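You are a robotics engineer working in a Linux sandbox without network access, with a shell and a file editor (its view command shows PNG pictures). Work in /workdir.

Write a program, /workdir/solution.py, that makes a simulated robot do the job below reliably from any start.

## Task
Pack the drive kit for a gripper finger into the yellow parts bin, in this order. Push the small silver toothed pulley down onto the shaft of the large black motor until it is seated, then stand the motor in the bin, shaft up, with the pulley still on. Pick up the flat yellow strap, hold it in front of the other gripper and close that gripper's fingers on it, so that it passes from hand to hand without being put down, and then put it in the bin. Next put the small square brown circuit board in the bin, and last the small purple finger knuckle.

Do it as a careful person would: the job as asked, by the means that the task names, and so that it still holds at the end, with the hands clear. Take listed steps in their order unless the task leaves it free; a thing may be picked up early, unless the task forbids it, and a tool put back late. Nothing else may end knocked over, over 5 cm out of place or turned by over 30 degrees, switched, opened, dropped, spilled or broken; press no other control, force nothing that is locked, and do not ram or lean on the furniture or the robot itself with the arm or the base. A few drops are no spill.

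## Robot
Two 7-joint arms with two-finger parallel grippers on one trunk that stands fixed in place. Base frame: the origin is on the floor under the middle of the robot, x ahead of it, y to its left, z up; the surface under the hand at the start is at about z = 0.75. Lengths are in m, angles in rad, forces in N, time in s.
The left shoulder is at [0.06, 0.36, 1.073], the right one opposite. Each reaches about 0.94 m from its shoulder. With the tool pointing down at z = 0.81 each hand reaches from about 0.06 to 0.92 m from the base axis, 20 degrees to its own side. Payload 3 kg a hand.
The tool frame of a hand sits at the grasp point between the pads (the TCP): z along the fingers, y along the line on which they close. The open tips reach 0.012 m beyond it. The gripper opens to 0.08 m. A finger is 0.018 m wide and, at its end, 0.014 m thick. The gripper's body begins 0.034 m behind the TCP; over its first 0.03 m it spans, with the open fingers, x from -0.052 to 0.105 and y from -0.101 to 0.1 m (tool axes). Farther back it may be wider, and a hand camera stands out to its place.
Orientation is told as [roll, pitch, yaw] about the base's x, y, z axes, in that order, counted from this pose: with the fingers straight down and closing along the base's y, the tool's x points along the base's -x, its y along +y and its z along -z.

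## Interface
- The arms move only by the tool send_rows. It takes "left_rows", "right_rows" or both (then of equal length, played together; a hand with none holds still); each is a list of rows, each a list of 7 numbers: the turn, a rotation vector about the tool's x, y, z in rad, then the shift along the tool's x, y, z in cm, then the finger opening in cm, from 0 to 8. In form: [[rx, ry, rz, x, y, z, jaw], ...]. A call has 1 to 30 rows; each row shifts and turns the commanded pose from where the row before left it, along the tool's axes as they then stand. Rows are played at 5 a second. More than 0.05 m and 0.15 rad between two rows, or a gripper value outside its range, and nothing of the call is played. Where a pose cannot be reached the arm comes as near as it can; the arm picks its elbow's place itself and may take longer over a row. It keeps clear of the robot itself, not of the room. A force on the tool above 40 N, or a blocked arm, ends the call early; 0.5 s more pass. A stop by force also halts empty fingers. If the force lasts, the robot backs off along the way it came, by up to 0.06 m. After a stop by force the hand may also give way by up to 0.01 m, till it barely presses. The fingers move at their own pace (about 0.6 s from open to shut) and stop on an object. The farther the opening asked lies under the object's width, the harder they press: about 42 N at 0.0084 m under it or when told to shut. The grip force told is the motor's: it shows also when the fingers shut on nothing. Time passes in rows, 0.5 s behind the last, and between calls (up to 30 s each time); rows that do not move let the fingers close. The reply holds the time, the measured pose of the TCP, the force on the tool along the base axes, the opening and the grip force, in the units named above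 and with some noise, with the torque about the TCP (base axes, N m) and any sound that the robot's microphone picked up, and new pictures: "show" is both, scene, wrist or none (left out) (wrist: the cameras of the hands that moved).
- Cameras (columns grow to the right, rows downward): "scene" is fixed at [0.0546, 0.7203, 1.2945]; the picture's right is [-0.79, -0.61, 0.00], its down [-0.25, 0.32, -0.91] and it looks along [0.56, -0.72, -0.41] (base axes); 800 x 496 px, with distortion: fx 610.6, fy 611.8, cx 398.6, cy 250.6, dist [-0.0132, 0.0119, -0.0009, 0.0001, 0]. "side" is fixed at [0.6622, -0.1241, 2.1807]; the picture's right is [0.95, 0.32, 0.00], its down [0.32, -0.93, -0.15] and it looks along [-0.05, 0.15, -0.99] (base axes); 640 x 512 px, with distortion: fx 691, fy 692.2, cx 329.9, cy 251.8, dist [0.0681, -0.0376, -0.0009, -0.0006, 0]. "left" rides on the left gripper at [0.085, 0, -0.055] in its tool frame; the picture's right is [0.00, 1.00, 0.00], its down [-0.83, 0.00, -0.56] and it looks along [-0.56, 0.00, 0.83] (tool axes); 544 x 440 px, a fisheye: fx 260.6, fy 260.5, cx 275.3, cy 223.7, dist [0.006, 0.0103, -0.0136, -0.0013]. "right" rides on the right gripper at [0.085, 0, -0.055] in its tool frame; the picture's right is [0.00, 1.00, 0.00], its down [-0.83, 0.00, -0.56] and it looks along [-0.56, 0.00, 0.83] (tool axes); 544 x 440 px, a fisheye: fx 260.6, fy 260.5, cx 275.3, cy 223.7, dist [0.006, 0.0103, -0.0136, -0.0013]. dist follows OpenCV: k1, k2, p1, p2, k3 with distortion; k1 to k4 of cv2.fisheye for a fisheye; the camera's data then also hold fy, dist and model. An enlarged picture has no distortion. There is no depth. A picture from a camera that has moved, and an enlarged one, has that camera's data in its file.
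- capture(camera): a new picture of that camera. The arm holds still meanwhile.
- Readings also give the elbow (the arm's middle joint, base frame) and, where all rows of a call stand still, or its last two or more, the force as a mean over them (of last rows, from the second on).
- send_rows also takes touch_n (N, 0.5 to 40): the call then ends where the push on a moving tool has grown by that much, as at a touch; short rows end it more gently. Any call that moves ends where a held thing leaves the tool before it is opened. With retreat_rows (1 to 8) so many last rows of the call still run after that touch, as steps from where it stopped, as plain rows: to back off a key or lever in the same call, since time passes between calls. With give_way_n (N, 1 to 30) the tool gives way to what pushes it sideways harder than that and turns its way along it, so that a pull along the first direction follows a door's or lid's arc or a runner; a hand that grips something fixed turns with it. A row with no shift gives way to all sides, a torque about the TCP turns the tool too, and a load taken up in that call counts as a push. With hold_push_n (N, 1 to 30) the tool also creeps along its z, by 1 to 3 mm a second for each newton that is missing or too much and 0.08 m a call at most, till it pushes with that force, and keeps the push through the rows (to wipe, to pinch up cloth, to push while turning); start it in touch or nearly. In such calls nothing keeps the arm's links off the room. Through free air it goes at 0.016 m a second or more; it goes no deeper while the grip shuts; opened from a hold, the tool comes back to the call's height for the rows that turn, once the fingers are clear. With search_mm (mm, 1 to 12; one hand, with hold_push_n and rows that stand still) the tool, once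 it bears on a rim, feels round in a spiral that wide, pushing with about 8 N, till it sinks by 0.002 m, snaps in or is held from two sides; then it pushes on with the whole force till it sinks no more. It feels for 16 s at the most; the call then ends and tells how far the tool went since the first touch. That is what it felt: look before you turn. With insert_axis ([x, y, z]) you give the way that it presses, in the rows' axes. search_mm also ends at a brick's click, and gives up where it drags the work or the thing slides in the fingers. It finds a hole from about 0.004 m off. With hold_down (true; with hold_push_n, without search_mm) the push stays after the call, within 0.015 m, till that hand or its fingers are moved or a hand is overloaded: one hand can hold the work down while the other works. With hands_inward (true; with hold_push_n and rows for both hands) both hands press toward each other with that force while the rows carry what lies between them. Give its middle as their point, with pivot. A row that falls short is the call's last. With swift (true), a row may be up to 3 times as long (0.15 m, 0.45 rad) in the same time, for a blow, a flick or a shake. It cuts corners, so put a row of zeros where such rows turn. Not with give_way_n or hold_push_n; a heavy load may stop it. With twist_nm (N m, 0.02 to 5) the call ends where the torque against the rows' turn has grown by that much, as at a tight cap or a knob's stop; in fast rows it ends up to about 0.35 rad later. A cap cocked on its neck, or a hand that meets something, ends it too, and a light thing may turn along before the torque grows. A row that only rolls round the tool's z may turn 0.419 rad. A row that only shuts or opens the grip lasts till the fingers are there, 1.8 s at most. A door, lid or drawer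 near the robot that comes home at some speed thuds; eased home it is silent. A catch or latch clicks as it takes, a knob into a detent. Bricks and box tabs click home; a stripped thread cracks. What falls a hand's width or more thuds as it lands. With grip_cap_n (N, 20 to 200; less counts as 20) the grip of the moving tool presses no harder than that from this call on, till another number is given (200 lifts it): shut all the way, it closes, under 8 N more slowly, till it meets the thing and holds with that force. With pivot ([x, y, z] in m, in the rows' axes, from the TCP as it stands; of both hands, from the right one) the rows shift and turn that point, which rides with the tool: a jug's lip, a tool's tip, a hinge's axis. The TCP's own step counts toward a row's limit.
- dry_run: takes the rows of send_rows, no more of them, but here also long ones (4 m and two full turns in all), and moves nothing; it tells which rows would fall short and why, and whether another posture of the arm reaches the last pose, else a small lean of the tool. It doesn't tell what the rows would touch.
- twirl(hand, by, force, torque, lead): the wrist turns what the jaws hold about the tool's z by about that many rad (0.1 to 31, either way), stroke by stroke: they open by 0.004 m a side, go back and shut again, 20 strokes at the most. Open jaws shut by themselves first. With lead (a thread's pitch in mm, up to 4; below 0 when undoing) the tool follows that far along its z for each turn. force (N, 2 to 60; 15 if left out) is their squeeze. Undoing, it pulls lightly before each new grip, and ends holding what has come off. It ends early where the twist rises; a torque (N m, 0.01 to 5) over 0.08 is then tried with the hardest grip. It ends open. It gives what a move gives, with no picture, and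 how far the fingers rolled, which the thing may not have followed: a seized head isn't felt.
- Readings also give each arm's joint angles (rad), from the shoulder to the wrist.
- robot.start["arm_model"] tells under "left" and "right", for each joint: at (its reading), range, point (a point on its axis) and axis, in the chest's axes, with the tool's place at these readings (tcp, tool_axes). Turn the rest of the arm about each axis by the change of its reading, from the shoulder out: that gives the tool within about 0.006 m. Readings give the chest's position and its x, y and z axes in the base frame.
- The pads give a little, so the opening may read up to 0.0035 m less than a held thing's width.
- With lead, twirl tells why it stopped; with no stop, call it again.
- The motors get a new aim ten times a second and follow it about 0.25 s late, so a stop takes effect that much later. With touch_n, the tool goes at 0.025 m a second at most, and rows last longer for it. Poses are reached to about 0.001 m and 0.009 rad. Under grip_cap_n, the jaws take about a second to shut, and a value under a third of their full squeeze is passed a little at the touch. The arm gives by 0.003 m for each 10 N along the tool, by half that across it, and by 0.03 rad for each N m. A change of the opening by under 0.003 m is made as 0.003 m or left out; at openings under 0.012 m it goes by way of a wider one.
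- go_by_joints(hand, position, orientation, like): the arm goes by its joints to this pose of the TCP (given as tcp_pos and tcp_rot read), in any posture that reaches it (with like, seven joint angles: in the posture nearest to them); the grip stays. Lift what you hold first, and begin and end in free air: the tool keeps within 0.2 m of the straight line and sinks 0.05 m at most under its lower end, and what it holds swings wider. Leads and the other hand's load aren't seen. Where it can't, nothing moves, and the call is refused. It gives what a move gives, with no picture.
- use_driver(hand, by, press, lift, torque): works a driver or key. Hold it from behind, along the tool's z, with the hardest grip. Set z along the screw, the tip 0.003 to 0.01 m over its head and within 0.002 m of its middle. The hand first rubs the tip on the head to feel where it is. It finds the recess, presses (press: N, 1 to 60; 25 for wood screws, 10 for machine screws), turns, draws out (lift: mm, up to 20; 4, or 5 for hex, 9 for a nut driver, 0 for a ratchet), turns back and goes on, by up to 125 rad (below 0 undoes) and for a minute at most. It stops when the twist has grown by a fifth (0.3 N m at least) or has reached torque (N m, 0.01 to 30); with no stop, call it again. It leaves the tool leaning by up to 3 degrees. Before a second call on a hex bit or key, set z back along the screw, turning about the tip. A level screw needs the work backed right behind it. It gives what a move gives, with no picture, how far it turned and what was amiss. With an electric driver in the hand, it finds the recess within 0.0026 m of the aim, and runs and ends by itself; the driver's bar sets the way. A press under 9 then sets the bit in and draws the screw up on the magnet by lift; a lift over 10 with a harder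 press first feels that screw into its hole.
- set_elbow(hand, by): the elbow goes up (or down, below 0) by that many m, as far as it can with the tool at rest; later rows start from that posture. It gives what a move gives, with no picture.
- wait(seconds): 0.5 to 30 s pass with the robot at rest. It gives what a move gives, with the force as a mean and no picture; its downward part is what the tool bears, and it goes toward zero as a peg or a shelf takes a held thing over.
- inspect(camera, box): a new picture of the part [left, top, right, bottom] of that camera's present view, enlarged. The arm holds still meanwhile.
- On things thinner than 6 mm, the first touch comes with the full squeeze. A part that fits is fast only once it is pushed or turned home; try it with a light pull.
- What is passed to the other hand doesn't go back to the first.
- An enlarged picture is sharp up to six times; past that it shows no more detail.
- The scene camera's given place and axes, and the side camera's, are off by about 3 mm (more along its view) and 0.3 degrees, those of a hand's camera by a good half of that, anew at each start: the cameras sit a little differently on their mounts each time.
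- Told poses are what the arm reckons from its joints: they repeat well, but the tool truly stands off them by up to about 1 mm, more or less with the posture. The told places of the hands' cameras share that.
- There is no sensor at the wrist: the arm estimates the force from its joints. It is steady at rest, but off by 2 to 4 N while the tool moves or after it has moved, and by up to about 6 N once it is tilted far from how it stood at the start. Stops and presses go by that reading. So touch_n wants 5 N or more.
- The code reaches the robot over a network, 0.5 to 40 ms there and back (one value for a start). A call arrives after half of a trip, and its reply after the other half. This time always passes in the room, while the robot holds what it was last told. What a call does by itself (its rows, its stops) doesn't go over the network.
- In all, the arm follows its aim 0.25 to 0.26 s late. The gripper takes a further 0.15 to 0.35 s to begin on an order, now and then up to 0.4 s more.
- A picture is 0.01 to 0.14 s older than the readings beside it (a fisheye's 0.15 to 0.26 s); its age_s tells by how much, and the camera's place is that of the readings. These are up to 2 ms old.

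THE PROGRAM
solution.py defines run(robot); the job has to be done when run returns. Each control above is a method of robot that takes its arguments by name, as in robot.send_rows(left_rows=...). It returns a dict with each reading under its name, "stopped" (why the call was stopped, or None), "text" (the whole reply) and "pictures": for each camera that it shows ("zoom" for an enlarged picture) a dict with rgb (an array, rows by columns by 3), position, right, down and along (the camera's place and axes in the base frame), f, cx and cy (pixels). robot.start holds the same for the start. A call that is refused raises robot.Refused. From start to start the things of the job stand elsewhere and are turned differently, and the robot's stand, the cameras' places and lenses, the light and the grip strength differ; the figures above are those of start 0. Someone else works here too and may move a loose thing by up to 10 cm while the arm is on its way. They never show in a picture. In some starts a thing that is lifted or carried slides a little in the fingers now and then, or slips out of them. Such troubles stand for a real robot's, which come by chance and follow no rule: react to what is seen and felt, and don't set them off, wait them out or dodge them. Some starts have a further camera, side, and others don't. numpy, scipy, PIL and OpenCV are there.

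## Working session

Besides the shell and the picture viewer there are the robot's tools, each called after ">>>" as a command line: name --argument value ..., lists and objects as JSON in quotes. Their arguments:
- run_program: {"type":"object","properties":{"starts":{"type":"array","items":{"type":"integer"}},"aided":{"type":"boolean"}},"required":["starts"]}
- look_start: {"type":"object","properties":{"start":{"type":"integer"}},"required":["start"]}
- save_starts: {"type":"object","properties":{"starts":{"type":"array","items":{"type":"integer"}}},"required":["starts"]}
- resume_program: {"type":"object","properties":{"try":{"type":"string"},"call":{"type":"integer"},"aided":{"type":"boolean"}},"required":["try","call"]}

Start 0 reads:
time_s: 0.0
left_tcp_pos: [0.6586, 0.2306, 1.1648]
left_tcp_rot: [-0.001, 0.0, -0.003]
left_force: [0.0, 0.0, 0.0]
left_ft_torque: [0.0, 0.0, 0.0]
left_grip_width: 0.08
left_grasp_force: 0.1
left_joint angles: [0.129, 0.159, 0.091, 1.625, -0.014, 1.358, 0.218]
left_elbow: [0.1891, 0.3358, 1.3721]
right_tcp_pos: [0.542, -0.2025, 1.1753]
right_tcp_rot: [0.0, 0.0, 0.0]
right_force: [0.0, 0.0, 0.0]
right_ft_torque: [0.0, 0.0, 0.0]
right_grip_width: 0.08
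right_grasp_force: 0.1
right_joint angles: [0.216, -0.175, 0.093, 1.997, 0.017, 1.318, 0.304]
right_elbow: [0.0841, -0.3469, 1.3981]
chest position: [-0.0001, -0.0001, 1.073]
chest axes: [[1.0, 0.0, 0.0], [0.0, 1.0, 0.0], [0.0, 0.0, 1.0]]
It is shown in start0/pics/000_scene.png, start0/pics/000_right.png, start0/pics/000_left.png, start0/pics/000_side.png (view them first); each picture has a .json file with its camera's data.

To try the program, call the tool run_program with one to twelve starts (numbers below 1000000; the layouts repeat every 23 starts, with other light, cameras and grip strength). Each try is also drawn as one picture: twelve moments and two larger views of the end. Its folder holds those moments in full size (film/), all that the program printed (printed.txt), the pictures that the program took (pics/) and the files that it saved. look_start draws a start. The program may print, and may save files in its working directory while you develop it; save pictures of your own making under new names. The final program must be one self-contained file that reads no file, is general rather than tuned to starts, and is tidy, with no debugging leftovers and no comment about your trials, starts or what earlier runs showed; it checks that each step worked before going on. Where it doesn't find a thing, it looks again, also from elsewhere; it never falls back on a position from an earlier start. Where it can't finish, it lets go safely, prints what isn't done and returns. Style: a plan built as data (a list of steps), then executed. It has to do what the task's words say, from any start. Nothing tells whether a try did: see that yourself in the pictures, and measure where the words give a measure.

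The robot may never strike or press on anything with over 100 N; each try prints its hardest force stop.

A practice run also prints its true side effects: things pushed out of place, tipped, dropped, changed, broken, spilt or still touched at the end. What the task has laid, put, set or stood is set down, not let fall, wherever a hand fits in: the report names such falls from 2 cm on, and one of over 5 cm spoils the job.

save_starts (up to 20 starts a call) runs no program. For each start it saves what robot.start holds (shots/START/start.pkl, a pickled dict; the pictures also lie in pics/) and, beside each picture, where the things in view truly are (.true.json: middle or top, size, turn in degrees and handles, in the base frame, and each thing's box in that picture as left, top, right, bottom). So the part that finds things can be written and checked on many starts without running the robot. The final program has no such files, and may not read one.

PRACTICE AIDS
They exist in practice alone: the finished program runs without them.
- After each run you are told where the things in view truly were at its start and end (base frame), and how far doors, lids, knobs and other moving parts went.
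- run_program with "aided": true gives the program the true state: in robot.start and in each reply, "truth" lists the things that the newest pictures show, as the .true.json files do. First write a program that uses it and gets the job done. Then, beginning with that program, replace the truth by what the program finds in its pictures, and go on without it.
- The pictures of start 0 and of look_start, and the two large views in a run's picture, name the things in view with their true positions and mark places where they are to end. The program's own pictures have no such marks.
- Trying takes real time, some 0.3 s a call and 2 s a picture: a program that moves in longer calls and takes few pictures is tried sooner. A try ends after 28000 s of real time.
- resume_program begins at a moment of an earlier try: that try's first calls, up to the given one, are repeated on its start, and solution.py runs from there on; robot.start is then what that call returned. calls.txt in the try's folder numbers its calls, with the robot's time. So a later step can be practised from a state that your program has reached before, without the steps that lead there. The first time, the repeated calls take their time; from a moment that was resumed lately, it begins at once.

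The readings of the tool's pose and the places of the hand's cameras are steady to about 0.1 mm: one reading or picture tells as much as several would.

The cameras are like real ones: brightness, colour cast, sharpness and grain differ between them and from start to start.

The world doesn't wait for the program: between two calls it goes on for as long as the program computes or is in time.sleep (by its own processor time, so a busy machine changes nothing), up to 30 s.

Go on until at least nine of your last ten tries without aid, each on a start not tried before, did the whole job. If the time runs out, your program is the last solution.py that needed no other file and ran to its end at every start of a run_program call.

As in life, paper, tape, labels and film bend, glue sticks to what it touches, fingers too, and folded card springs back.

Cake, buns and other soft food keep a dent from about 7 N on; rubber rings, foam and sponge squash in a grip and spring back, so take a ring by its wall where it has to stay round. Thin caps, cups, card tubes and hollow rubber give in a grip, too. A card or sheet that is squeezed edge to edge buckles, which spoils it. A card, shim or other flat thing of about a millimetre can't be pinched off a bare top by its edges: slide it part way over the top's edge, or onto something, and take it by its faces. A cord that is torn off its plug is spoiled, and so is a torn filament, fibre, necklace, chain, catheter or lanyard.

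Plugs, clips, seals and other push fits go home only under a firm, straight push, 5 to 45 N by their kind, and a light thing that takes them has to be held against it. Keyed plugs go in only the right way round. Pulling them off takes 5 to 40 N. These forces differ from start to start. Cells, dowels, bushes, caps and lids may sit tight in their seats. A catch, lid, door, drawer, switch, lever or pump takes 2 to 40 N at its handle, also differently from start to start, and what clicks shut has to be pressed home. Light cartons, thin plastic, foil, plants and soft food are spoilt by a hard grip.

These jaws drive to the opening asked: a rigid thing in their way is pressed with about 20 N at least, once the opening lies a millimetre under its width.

```bash
cd /workdir; ls -laR . | head -50; for f in start0/pics/*.json; do echo $f; cat $f; echo; done; nproc; free -g; python3 -c "import cv2,numpy,scipy;print(cv2.__version__,numpy.__version__,scipy.__version__)"
```

```text
.:
total 16
drwxr-xr-x  4 agent agent 4096 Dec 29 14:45 .
drwxr-xr-x 22 root  root  4096 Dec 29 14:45 ..
drwxr-xr-x  2 agent agent 4096 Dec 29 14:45 pics
drwxr-xr-x  3 agent agent 4096 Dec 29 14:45 start0

./pics:
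total 8
drwxr-xr-x 2 agent agent 4096 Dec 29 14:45 .
drwxr-xr-x 4 agent agent 4096 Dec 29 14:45 ..

./start0:
total 12
drwxr-xr-x 3 agent agent 4096 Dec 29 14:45 .
drwxr-xr-x 4 agent agent 4096 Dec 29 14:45 ..
drwxr-xr-x 2 agent agent 4096 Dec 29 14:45 pics

./start0/pics:
total 1708
drwxr-xr-x 2 agent agent   4096 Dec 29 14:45 .
drwxr-xr-x 3 agent agent   4096 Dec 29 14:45 ..
-rw-r--r-- 1 agent agent    270 Jan  1  1970 000_left.json
-rw-r--r-- 1 agent agent 331993 Jan  1  1970 000_left.png
-rw-r--r-- 1 agent agent    270 Jan  1  1970 000_right.json
-rw-r--r-- 1 agent agent 313647 Jan  1  1970 000_right.png
-rw-r--r-- 1 agent agent    277 Jan  1  1970 000_scene.json
-rw-r--r-- 1 agent agent 588036 Jan  1  1970 000_scene.png
-rw-r--r-- 1 agent agent    276 Jan  1  1970 000_side.json
-rw-r--r-- 1 agent agent 481041 Jan  1  1970 000_side.png
start0/pics/000_left.json
{"position": [0.5727, 0.231, 1.2197], "right": [0.0032, 1.0, 0.001], "down": [0.8264, -0.0032, 0.5631], "along": [0.5631, -0.0009, -0.8264], "f": 260.6, "cx": 275.3, "cy": 223.7, "fy": 260.5, "dist": [0.006, 0.0103, -0.0136, -0.0013], "model": "fisheye", "age_s": 0.196}
start0/pics/000_right.json
{"position": [0.457, -0.2037, 1.2303], "right": [0.001, 1.0, 0.0028], "down": [0.8269, -0.0023, 0.5623], "along": [0.5623, 0.0017, -0.8269], "f": 260.6, "cx": 275.3, "cy": 223.7, "fy": 260.5, "dist": [0.006, 0.0103, -0.0136, -0.0013], "model": "fisheye", "age_s": 0.184}
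start0/pics/000_scene.json
{"position": [0.0546, 0.7203, 1.2945], "right": [-0.7923, -0.6101, 0.0], "down": [-0.2476, 0.3216, -0.9139], "along": [0.5576, -0.7241, -0.4059], "f": 610.6, "cx": 398.6, "cy": 250.6, "fy": 611.8, "dist": [-0.0132, 0.0119, -0.0009, 0.0001, 0], "model": "radial", "age_s": 0.05}
start0/pics/000_side.json
{"position": [0.6622, -0.1241, 2.1807], "right": [0.9457, 0.3249, 0.0], "down": [0.3211, -0.9345, -0.1539], "along": [-0.05, 0.1455, -0.9881], "f": 691.0, "cx": 329.9, "cy": 251.8, "fy": 692.2, "dist": [0.0681, -0.0376, -0.0009, -0.0006, 0], "model": "radial", "age_s": 0.039}
2
               total        used        free      shared  buff/cache   available
Mem:               3           0           3           0           0           3
Swap:              0           0           0
4.12.0 2.3.5 1.16.1
```

View /workdir/start0/pics/000_scene.png

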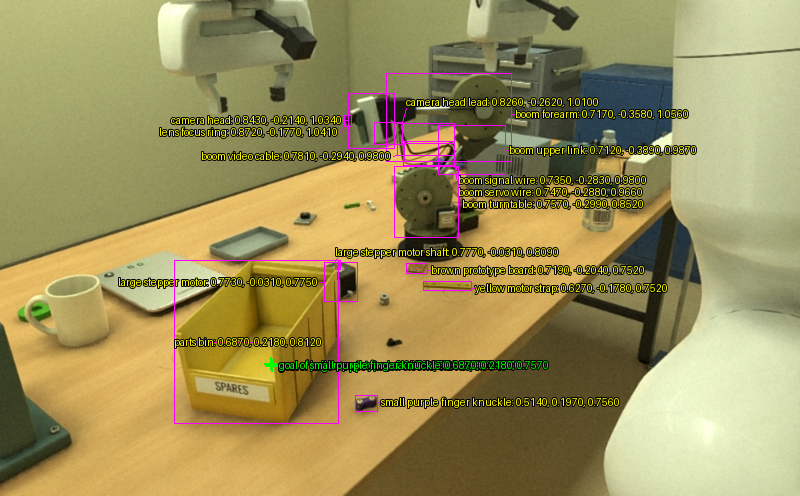

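View /workdir/start0/pics/000_right.png

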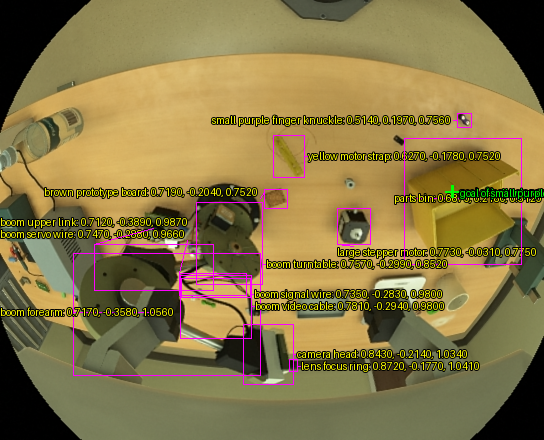

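View /workdir/start0/pics/000_left.png

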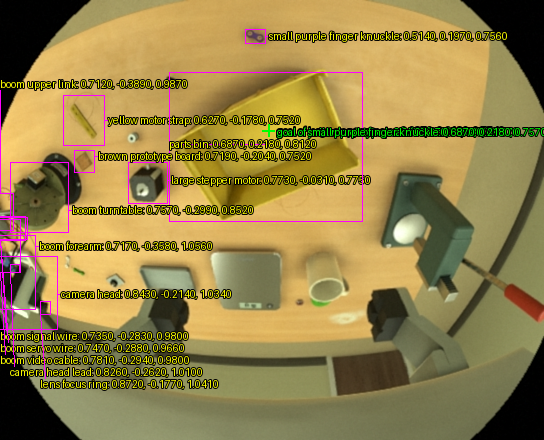

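View /workdir/start0/pics/000_side.png

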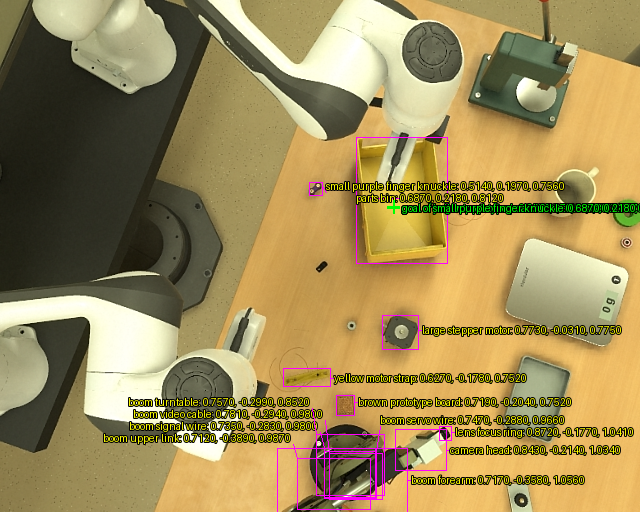

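>>> save_starts --starts '[0,1,2,3,4,5,6,7,8,9,10,11,12,13,14,15,16,17,18,19]'

```text
shots/0: start.pkl, pics/000_scene.true.json, pics/000_right.true.json, pics/000_left.true.json, pics/000_side.true.json
shots/1: start.pkl, pics/000_scene.true.json, pics/000_right.true.json, pics/000_left.true.json, pics/000_side.true.json
shots/2: start.pkl, pics/000_scene.true.json, pics/000_right.true.json, pics/000_left.true.json, pics/000_side.true.json
shots/3: start.pkl, pics/000_scene.true.json, pics/000_right.true.json, pics/000_left.true.json, pics/000_side.true.json
shots/4: start.pkl, pics/000_scene.true.json, pics/000_right.true.json, pics/000_left.true.json, pics/000_side.true.json
shots/5: start.pkl, pics/000_scene.true.json, pics/000_right.true.json, pics/000_left.true.json, pics/000_side.true.json
shots/6: start.pkl, pics/000_scene.true.json, pics/000_right.true.json, pics/000_left.true.json, pics/000_side.true.json
shots/7: start.pkl, pics/000_scene.true.json, pics/000_right.true.json, pics/000_left.true.json, pics/000_side.true.json
shots/8: start.pkl, pics/000_scene.true.json, pics/000_right.true.json, pics/000_left.true.json, pics/000_side.true.json
shots/9: start.pkl, pics/000_scene.true.json, pics/000_right.true.json, pics/000_left.true.json, pics/000_side.true.json
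shots/10: start.pkl, pics/000_scene.true.json, pics/000_right.true.json, pics/000_left.true.json, pics/000_side.true.json
shots/11: start.pkl, pics/000_scene.true.json, pics/000_right.true.json, pics/000_left.true.json, pics/000_side.true.json
shots/12: start.pkl, pics/000_scene.true.json, pics/000_right.true.json, pics/000_left.true.json, pics/000_side.true.json
shots/13: start.pkl, pics/000_scene.true.json, pics/000_right.true.json, pics/000_left.true.json, pics/000_side.true.json
shots/14: start.pkl, pics/000_scene.true.json, pics/000_right.true.json, pics/000_left.true.json, pics/000_side.true.json
shots/15: start.pkl, pics/000_scene.true.json, pics/000_right.true.json, pics/000_left.true.json, pics/000_side.true.json
shots/16: start.pkl, pics/000_scene.true.json, pics/000_right.true.json, pics/000_left.true.json, pics/000_side.true.json
shots/17: start.pkl, pics/000_scene.true.json, pics/000_right.true.json, pics/000_left.true.json, pics/000_side.true.json
shots/18: start.pkl, pics/000_scene.true.json, pics/000_right.true.json, pics/000_left.true.json, pics/000_side.true.json
shots/19: start.pkl, pics/000_scene.true.json, pics/000_right.true.json, pics/000_left.true.json, pics/000_side.true.json
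```

```bash
cd /workdir; ls -R shots/0; for f in shots/0/pics/*side.true.json shots/0/pics/*left.true.json; do echo $f; cat $f; echo; done; python3 -c "
import pickle
s=pickle.load(open('shots/0/start.pkl','rb'))
for k,v in s.items():
    if k=='pictures':
        for c,p in v.items(): print(c,{a:(b.shape if hasattr(b,'shape') and a=='rgb' else b) for a,b in p.items()})
    else: print(k,repr(v))
"
```

```text
shots/0:
pics
start.pkl

shots/0/pics:
000_left.json
000_left.png
000_left.true.json
000_right.json
000_right.png
000_right.true.json
000_scene.json
000_scene.png
000_scene.true.json
000_side.json
000_side.png
000_side.true.json
shots/0/pics/000_side.true.json
{"time_s": 0.0, "things": [{"name": "large stepper motor shaft", "centre": [0.777, -0.031, 0.809], "moves": "turns", "axis": [0.0, 0.0, 1.0], "pivot": [0.777, -0.031, 0.801], "now": 0.0, "shut_open": [0.0, 360.0]}, {"name": "large stepper motor", "centre": [0.773, -0.031, 0.775], "size": [0.066, 0.057, 0.051], "yaw": 175.0, "tilt": 0, "foot_top_z": [0.75, 0.801], "box": [382, 315, 418, 349]}, {"name": "spares bin", "top": [0.687, 0.218, 0.754], "size": [0.136, 0.221], "yaw": -155.0}, {"name": "yellow motor strap", "centre": [0.627, -0.178, 0.752], "size": [0.094, 0.018, 0.004], "yaw": 31.0, "tilt": 0, "foot_top_z": [0.75, 0.754], "box": [283, 368, 330, 386]}, {"name": "parts bin", "centre": [0.687, 0.218, 0.812], "size": [0.15, 0.235, 0.125], "yaw": -155.0, "tilt": 0, "foot_top_z": [0.75, 0.875], "handles": [[0.639, 0.322, 0.815]], "box": [356, 137, 447, 263]}, {"name": "brown prototype board", "centre": [0.719, -0.204, 0.752], "size": [0.034, 0.04, 0.004], "yaw": 22.0, "tilt": 0, "foot_top_z": [0.75, 0.754], "box": [336, 395, 354, 415]}, {"name": "small purple finger knuckle", "centre": [0.514, 0.197, 0.756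], "size": [0.032, 0.014, 0.012], "yaw": -119.0, "tilt": 0, "foot_top_z": [0.75, 0.762], "box": [309, 182, 322, 195]}, {"name": "boom forearm", "centre": [0.717, -0.358, 1.056], "moves": "turns", "axis": [-0.77, 0.63, 0.0], "pivot": [0.698, -0.387, 1.056], "now": 0.0, "shut_open": [0.0, 25.0], "box": [277, 448, 407, 516]}, {"name": "boom signal wire", "centre": [0.735, -0.283, 0.98], "corners": [[0.714, -0.306, 0.995], [0.726, -0.342, 0.979], [0.784, -0.244, 0.964], [0.784, -0.244, 0.964]], "top_z": 0.995, "box": [324, 448, 375, 497]}, {"name": "boom servo wire", "centre": [0.747, -0.288, 0.966], "corners": [[0.727, -0.344, 0.976], [0.727, -0.344, 0.976], [0.786, -0.245, 0.962], [0.786, -0.245, 0.962]], "top_z": 0.987, "box": [324, 451, 376, 498]}, {"name": "boom upper link", "centre": [0.712, -0.389, 0.987], "moves": "turns", "axis": [-0.77, 0.63, 0.0], "pivot": [0.781, -0.286, 0.876], "now": -0.0, "shut_open": [0.0, 20.0], "box": [297, 458, 370, 509]}, {"name": "boom video cable", "centre": [0.781, -0.294, 0.98], "corners": [[0.732, -0.346, 0.971], [0.732, -0.346, 0.971], [0.794, -0.24, 1.036], [0.794, -0.24, 1.036]], "top_z": 1.036, "box": [329, 453, 382, 499]}, {"name": "camera head", "centre": [0.843, -0.214, 1.034], "moves": "turns", "axis": [-0.77, 0.63, 0.0], "pivot": [0.831, -0.241, 1.06], "now": 0.0, "shut_open": [0.0, 40.0], "box": [395, 429, 446, 470]}, {"name": "camera head lead", "centre": [0.826, -0.262, 1.01], "corners": [[0.802, -0.274, 1.055], [0.814, -0.28, 1.036], [0.849, -0.227, 0.992], [0.848, -0.225, 0.997]], "top_z": 1.055}, {"name": "lens focus ring", "centre": [0.872, -0.177, 1.041], "handles": [[0.872, -0.177, 1.041]], "moves": "turns", "axis": [0.62, 0.75, -0.24], "pivot": [0.863, -0.188, 1.045], "now": 0.0, "shut_open": [0.0, 120.0], "box": [439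, 426, 451, 440]}, {"name": "boom turntable", "centre": [0.757, -0.299, 0.852], "moves": "turns", "axis": [0.0, 0.0, 1.0], "pivot": [0.758, -0.308, 0.801], "now": -0.0, "shut_open": [0.0, 20.0], "box": [316, 434, 384, 495]}]}
shots/0/pics/000_left.true.json
{"time_s": 0.0, "things": [{"name": "large stepper motor shaft", "centre": [0.777, -0.031, 0.809], "moves": "turns", "axis": [0.0, 0.0, 1.0], "pivot": [0.777, -0.031, 0.801], "now": 0.0, "shut_open": [0.0, 360.0]}, {"name": "large stepper motor", "centre": [0.773, -0.031, 0.775], "size": [0.066, 0.057, 0.051], "yaw": 175.0, "tilt": 0, "foot_top_z": [0.75, 0.801], "box": [128, 162, 167, 203]}, {"name": "spares bin", "top": [0.687, 0.218, 0.754], "size": [0.136, 0.221], "yaw": -155.0}, {"name": "yellow motor strap", "centre": [0.627, -0.178, 0.752], "size": [0.094, 0.018, 0.004], "yaw": 31.0, "tilt": 0, "foot_top_z": [0.75, 0.754], "box": [63, 95, 104, 145]}, {"name": "parts bin", "centre": [0.687, 0.218, 0.812], "size": [0.15, 0.235, 0.125], "yaw": -155.0, "tilt": 0, "foot_top_z": [0.75, 0.875], "handles": [[0.639, 0.322, 0.815]], "box": [169, 72, 362, 221]}, {"name": "brown prototype board", "centre": [0.719, -0.204, 0.752], "size": [0.034, 0.04, 0.004], "yaw": 22.0, "tilt": 0, "foot_top_z": [0.75, 0.754], "box": [74, 150, 94, 172]}, {"name": "small purple finger knuckle", "centre": [0.514, 0.197, 0.756], "size": [0.032, 0.014, 0.012], "yaw": -119.0, "tilt": 0, "foot_top_z": [0.75, 0.762], "box": [245, 29, 265, 43]}, {"name": "boom forearm", "centre": [0.717, -0.358, 1.056], "moves": "turns", "axis": [-0.77, 0.63, 0.0], "pivot": [0.698, -0.387, 1.056], "now": 0.0, "shut_open": [0.0, 25.0], "box": [-18, 235, 35, 309]}, {"name": "boom signal wire", "centre": [0.735, -0.283, 0.98], "corners": [[0.714, -0.306, 0.995], [0.726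, -0.342, 0.979], [0.784, -0.244, 0.964], [0.784, -0.244, 0.964]], "top_z": 0.995, "box": [-13, 216, 25, 240]}, {"name": "boom servo wire", "centre": [0.747, -0.288, 0.966], "corners": [[0.727, -0.344, 0.976], [0.727, -0.344, 0.976], [0.786, -0.245, 0.962], [0.786, -0.245, 0.962]], "top_z": 0.987, "box": [-11, 217, 27, 239]}, {"name": "boom upper link", "centre": [0.712, -0.389, 0.987], "moves": "turns", "axis": [-0.77, 0.63, 0.0], "pivot": [0.781, -0.286, 0.876], "now": -0.0, "shut_open": [0.0, 20.0], "box": [-18, 193, 13, 230]}, {"name": "boom video cable", "centre": [0.781, -0.294, 0.98], "corners": [[0.732, -0.346, 0.971], [0.732, -0.346, 0.971], [0.794, -0.24, 1.036], [0.794, -0.24, 1.036]], "top_z": 1.036, "box": [-10, 219, 20, 272]}, {"name": "camera head", "centre": [0.843, -0.214, 1.034], "moves": "turns", "axis": [-0.77, 0.63, 0.0], "pivot": [0.831, -0.241, 1.06], "now": 0.0, "shut_open": [0.0, 40.0], "box": [-5, 256, 57, 329]}, {"name": "camera head lead", "centre": [0.826, -0.262, 1.01], "corners": [[0.802, -0.274, 1.055], [0.814, -0.28, 1.036], [0.849, -0.227, 0.992], [0.848, -0.225, 0.997]], "top_z": 1.055, "box": [10, 264, 19, 272]}, {"name": "lens focus ring", "centre": [0.872, -0.177, 1.041], "handles": [[0.872, -0.177, 1.041]], "moves": "turns", "axis": [0.62, 0.75, -0.24], "pivot": [0.863, -0.188, 1.045], "now": 0.0, "shut_open": [0.0, 120.0], "box": [40, 301, 50, 314]}, {"name": "boom turntable", "centre": [0.757, -0.299, 0.852], "moves": "turns", "axis": [0.0, 0.0, 1.0], "pivot": [0.758, -0.308, 0.801], "now": -0.0, "shut_open": [0.0, 20.0], "box": [10, 162, 68, 232]}]}
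stopped None
text 'time_s: 0.0\nleft_tcp_pos: [0.6586, 0.2306, 1.1648]\nleft_tcp_rot: [-0.001, 0.0, -0.003]\nleft_force: [0.0, 0.0, 0.0]\nleft_ft_torque: [0.0, 0.0, 0.0]\nleft_grip_width: 0.08\nleft_grasp_force: 0.1\nleft_joint angles: [0.129, 0.159, 0.091, 1.625, -0.014, 1.358, 0.218]\nleft_elbow: [0.1891, 0.3358, 1.3721]\nright_tcp_pos: [0.542, -0.2025, 1.1753]\nright_tcp_rot: [0.0, 0.0, 0.0]\nright_force: [0.0, 0.0, 0.0]\nright_ft_torque: [0.0, 0.0, 0.0]\nright_grip_width: 0.08\nright_grasp_force: 0.1\nright_joint angles: [0.216, -0.175, 0.093, 1.997, 0.017, 1.318, 0.304]\nright_elbow: [0.0841, -0.3469, 1.3981]\nchest position: [-0.0001, -0.0001, 1.073]\nchest axes: [[1.0, 0.0, 0.0], [0.0, 1.0, 0.0], [0.0, 0.0, 1.0]]'
time_s 0.0
left_tcp_pos [0.6586, 0.2306, 1.1648]
left_tcp_rot [-0.001, 0.0, -0.003]
left_force [0.0, 0.0, 0.0]
left_ft_torque [0.0, 0.0, 0.0]
left_grip_width 0.08
left_grasp_force 0.1
left_joint angles [0.129, 0.159, 0.091, 1.625, -0.014, 1.358, 0.218]
left_elbow [0.1891, 0.3358, 1.3721]
right_tcp_pos [0.542, -0.2025, 1.1753]
right_tcp_rot [0.0, 0.0, 0.0]
right_force [0.0, 0.0, 0.0]
right_ft_torque [0.0, 0.0, 0.0]
right_grip_width 0.08
right_grasp_force 0.1
right_joint angles [0.216, -0.175, 0.093, 1.997, 0.017, 1.318, 0.304]
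right_elbow [0.0841, -0.3469, 1.3981]
chest position [-0.0001, -0.0001, 1.073]
chest axes [[1.0, 0.0, 0.0], [0.0, 1.0, 0.0], [0.0, 0.0, 1.0]]
scene {'position': array([0.0546, 0.7203, 1.2945]), 'right': array([-0.7923, -0.6101,  0.    ]), 'down': array([-0.2476,  0.3216, -0.9139]), 'along': array([ 0.5576, -0.7241, -0.4059]), 'f': 610.6, 'cx': 398.6, 'cy': 250.6, 'fy': 611.8, 'dist': array([-0.0132,  0.0119, -0.0009,  0.0001,  0.    ]), 'model': 'radial', 'age_s': 0.05, 'rgb': (496, 800, 3)}
right {'position': array([ 0.457 , -0.2037,  1.2303]), 'right': array([0.001 , 1.    , 0.0028]), 'down': array([ 0.8269, -0.0023,  0.5623]), 'along': array([ 0.5623,  0.0017, -0.8269]), 'f': 260.6, 'cx': 275.3, 'cy': 223.7, 'fy': 260.5, 'dist': array([ 0.006 ,  0.0103, -0.0136, -0.0013]), 'model': 'fisheye', 'age_s': 0.184, 'rgb': (440, 544, 3)}
left {'position': array([0.5727, 0.231 , 1.2197]), 'right': array([0.0032, 1.    , 0.001 ]), 'down': array([ 0.8264, -0.0032,  0.5631]), 'along': array([ 0.5631, -0.0009, -0.8264]), 'f': 260.6, 'cx': 275.3, 'cy': 223.7, 'fy': 260.5, 'dist': array([ 0.006 ,  0.0103, -0.0136, -0.0013]), 'model': 'fisheye', 'age_s': 0.196, 'rgb': (440, 544, 3)}
side {'position': array([ 0.6622, -0.1241,  2.1807]), 'right': array([0.9457, 0.3249, 0.    ]), 'down': array([ 0.3211, -0.9345, -0.1539]), 'along': array([-0.05  ,  0.1455, -0.9881]), 'f': 691.0, 'cx': 329.9, 'cy': 251.8, 'fy': 692.2, 'dist': array([ 0.0681, -0.0376, -0.0009, -0.0006,  0.    ]), 'model': 'radial', 'age_s': 0.039, 'rgb': (512, 640, 3)}
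arm_model {'left': {'at': [0.12933, 0.15935, 0.09093, 1.62438, -0.01361, 1.35769, 0.21886], 'range': [[-2.86234, 2.86234], [-1.72788, 1.72788], [-2.86234, 2.86234], [0.10472, 3.03687], [-2.86234, 2.86234], [-0.57596, 3.12414], [-3.64774, 2.07694]], 'point': [[0.06, 0.36, 0.0], [0.06, 0.36, 0.0], [0.1097, 0.3535, 0.312], [0.1892, 0.3356, 0.2989], [0.5726, 0.2502, 0.2987], [0.5726, 0.2502, 0.2987], [0.6585, 0.2307, 0.1917]], 'axis': [[0.0, 0.0, -1.0], [0.129, 0.9916, 0.0], [-0.1574, 0.0205, -0.9873], [0.2174, 0.976, -0.0144], [-0.9535, 0.2155, 0.2107], [0.2203, 0.9754, -0.0011], [-0.0006, 0.0012, 1.0]], 'slides': [False, False, False, False, False, False, False], 'tcp': [0.6585, 0.2306, 0.0917], 'tool_axes': [[-1.0, 0.0032, -0.0006], [0.0032, 1.0, -0.0012], [0.0006, -0.0012, -1.0]]}, 'right': {'at': [0.2159, -0.17383, 0.09198, 1.99683, 0.0171, 1.31807, 0.30281], 'range': [[-2.86234, 2.86234], [-1.72788, 1.72788], [-2.86234, 2.86234], [0.10472, 3.03687], [-2.86234, 2.86234], [-0.57596, 3.12414], [-3.64774, 2.07694]], 'point': [[0.06, -0.36, 0.0], [0.06, -0.36, 0.0], [0.0066, -0.3717, 0.3112], [0.084, -0.347, 0.3254], [0.4582, -0.2289, 0.3093], [0.4582, -0.2289, 0.3093], [0.5422, -0.2026, 0.2023]], 'axis': [[0.0, 0.0, 1.0], [-0.2142, 0.9768, 0.0], [-0.169, -0.0371, 0.9849], [-0.3016, 0.9533, -0.0159], [0.9243, 0.2882, -0.2501], [-0.2975, 0.9547, 0.0007], [-0.0002, 0.0007, -1.0]], 'slides': [False, False, False, False, False, False, False], 'tcp': [0.5422, -0.2025, 0.1023], 'tool_axes': [[-1.0, 0.0008, 0.0002], [0.0008, 1.0, 0.0007], [-0.0002, 0.0007, -1.0]]}}
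```

>>> save_starts --starts '[20,21,22,23,24,25,26,27,28,29,30,31,32,33,34,35,36,37,38,39]'

```text
shots/20: start.pkl, pics/000_scene.true.json, pics/000_right.true.json, pics/000_left.true.json, pics/000_side.true.json
shots/21: start.pkl, pics/000_scene.true.json, pics/000_right.true.json, pics/000_left.true.json, pics/000_side.true.json
shots/22: start.pkl, pics/000_scene.true.json, pics/000_right.true.json, pics/000_left.true.json, pics/000_side.true.json
shots/23: start.pkl, pics/000_scene.true.json, pics/000_right.true.json, pics/000_left.true.json, pics/000_side.true.json
shots/24: start.pkl, pics/000_scene.true.json, pics/000_right.true.json, pics/000_left.true.json, pics/000_side.true.json
shots/25: start.pkl, pics/000_scene.true.json, pics/000_right.true.json, pics/000_left.true.json, pics/000_side.true.json
shots/26: start.pkl, pics/000_scene.true.json, pics/000_right.true.json, pics/000_left.true.json, pics/000_side.true.json
shots/27: start.pkl, pics/000_scene.true.json, pics/000_right.true.json, pics/000_left.true.json, pics/000_side.true.json
shots/28: start.pkl, pics/000_scene.true.json, pics/000_right.true.json, pics/000_left.true.json, pics/000_side.true.json
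shots/29: start.pkl, pics/000_scene.true.json, pics/000_right.true.json, pics/000_left.true.json, pics/000_side.true.json
shots/30: start.pkl, pics/000_scene.true.json, pics/000_right.true.json, pics/000_left.true.json, pics/000_side.true.json
shots/31: start.pkl, pics/000_scene.true.json, pics/000_right.true.json, pics/000_left.true.json, pics/000_side.true.json
shots/32: start.pkl, pics/000_scene.true.json, pics/000_right.true.json, pics/000_left.true.json, pics/000_side.true.json
shots/33: start.pkl, pics/000_scene.true.json, pics/000_right.true.json, pics/000_left.true.json, pics/000_side.true.json
shots/34: start.pkl, pics/000_scene.true.json, pics/000_right.true.json, pics/000_left.true.json, pics/000_side.true.json
shots/35: start.pkl, pics/000_scene.true.json, pics/000_right.true.json, pics/000_left.true.json, pics/000_side.true.json
shots/36: start.pkl, pics/000_scene.true.json, pics/000_right.true.json, pics/000_left.true.json, pics/000_side.true.json
shots/37: start.pkl, pics/000_scene.true.json, pics/000_right.true.json, pics/000_left.true.json, pics/000_side.true.json
shots/38: start.pkl, pics/000_scene.true.json, pics/000_right.true.json, pics/000_left.true.json, pics/000_side.true.json
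shots/39: start.pkl, pics/000_scene.true.json, pics/000_right.true.json, pics/000_left.true.json, pics/000_side.true.json
```

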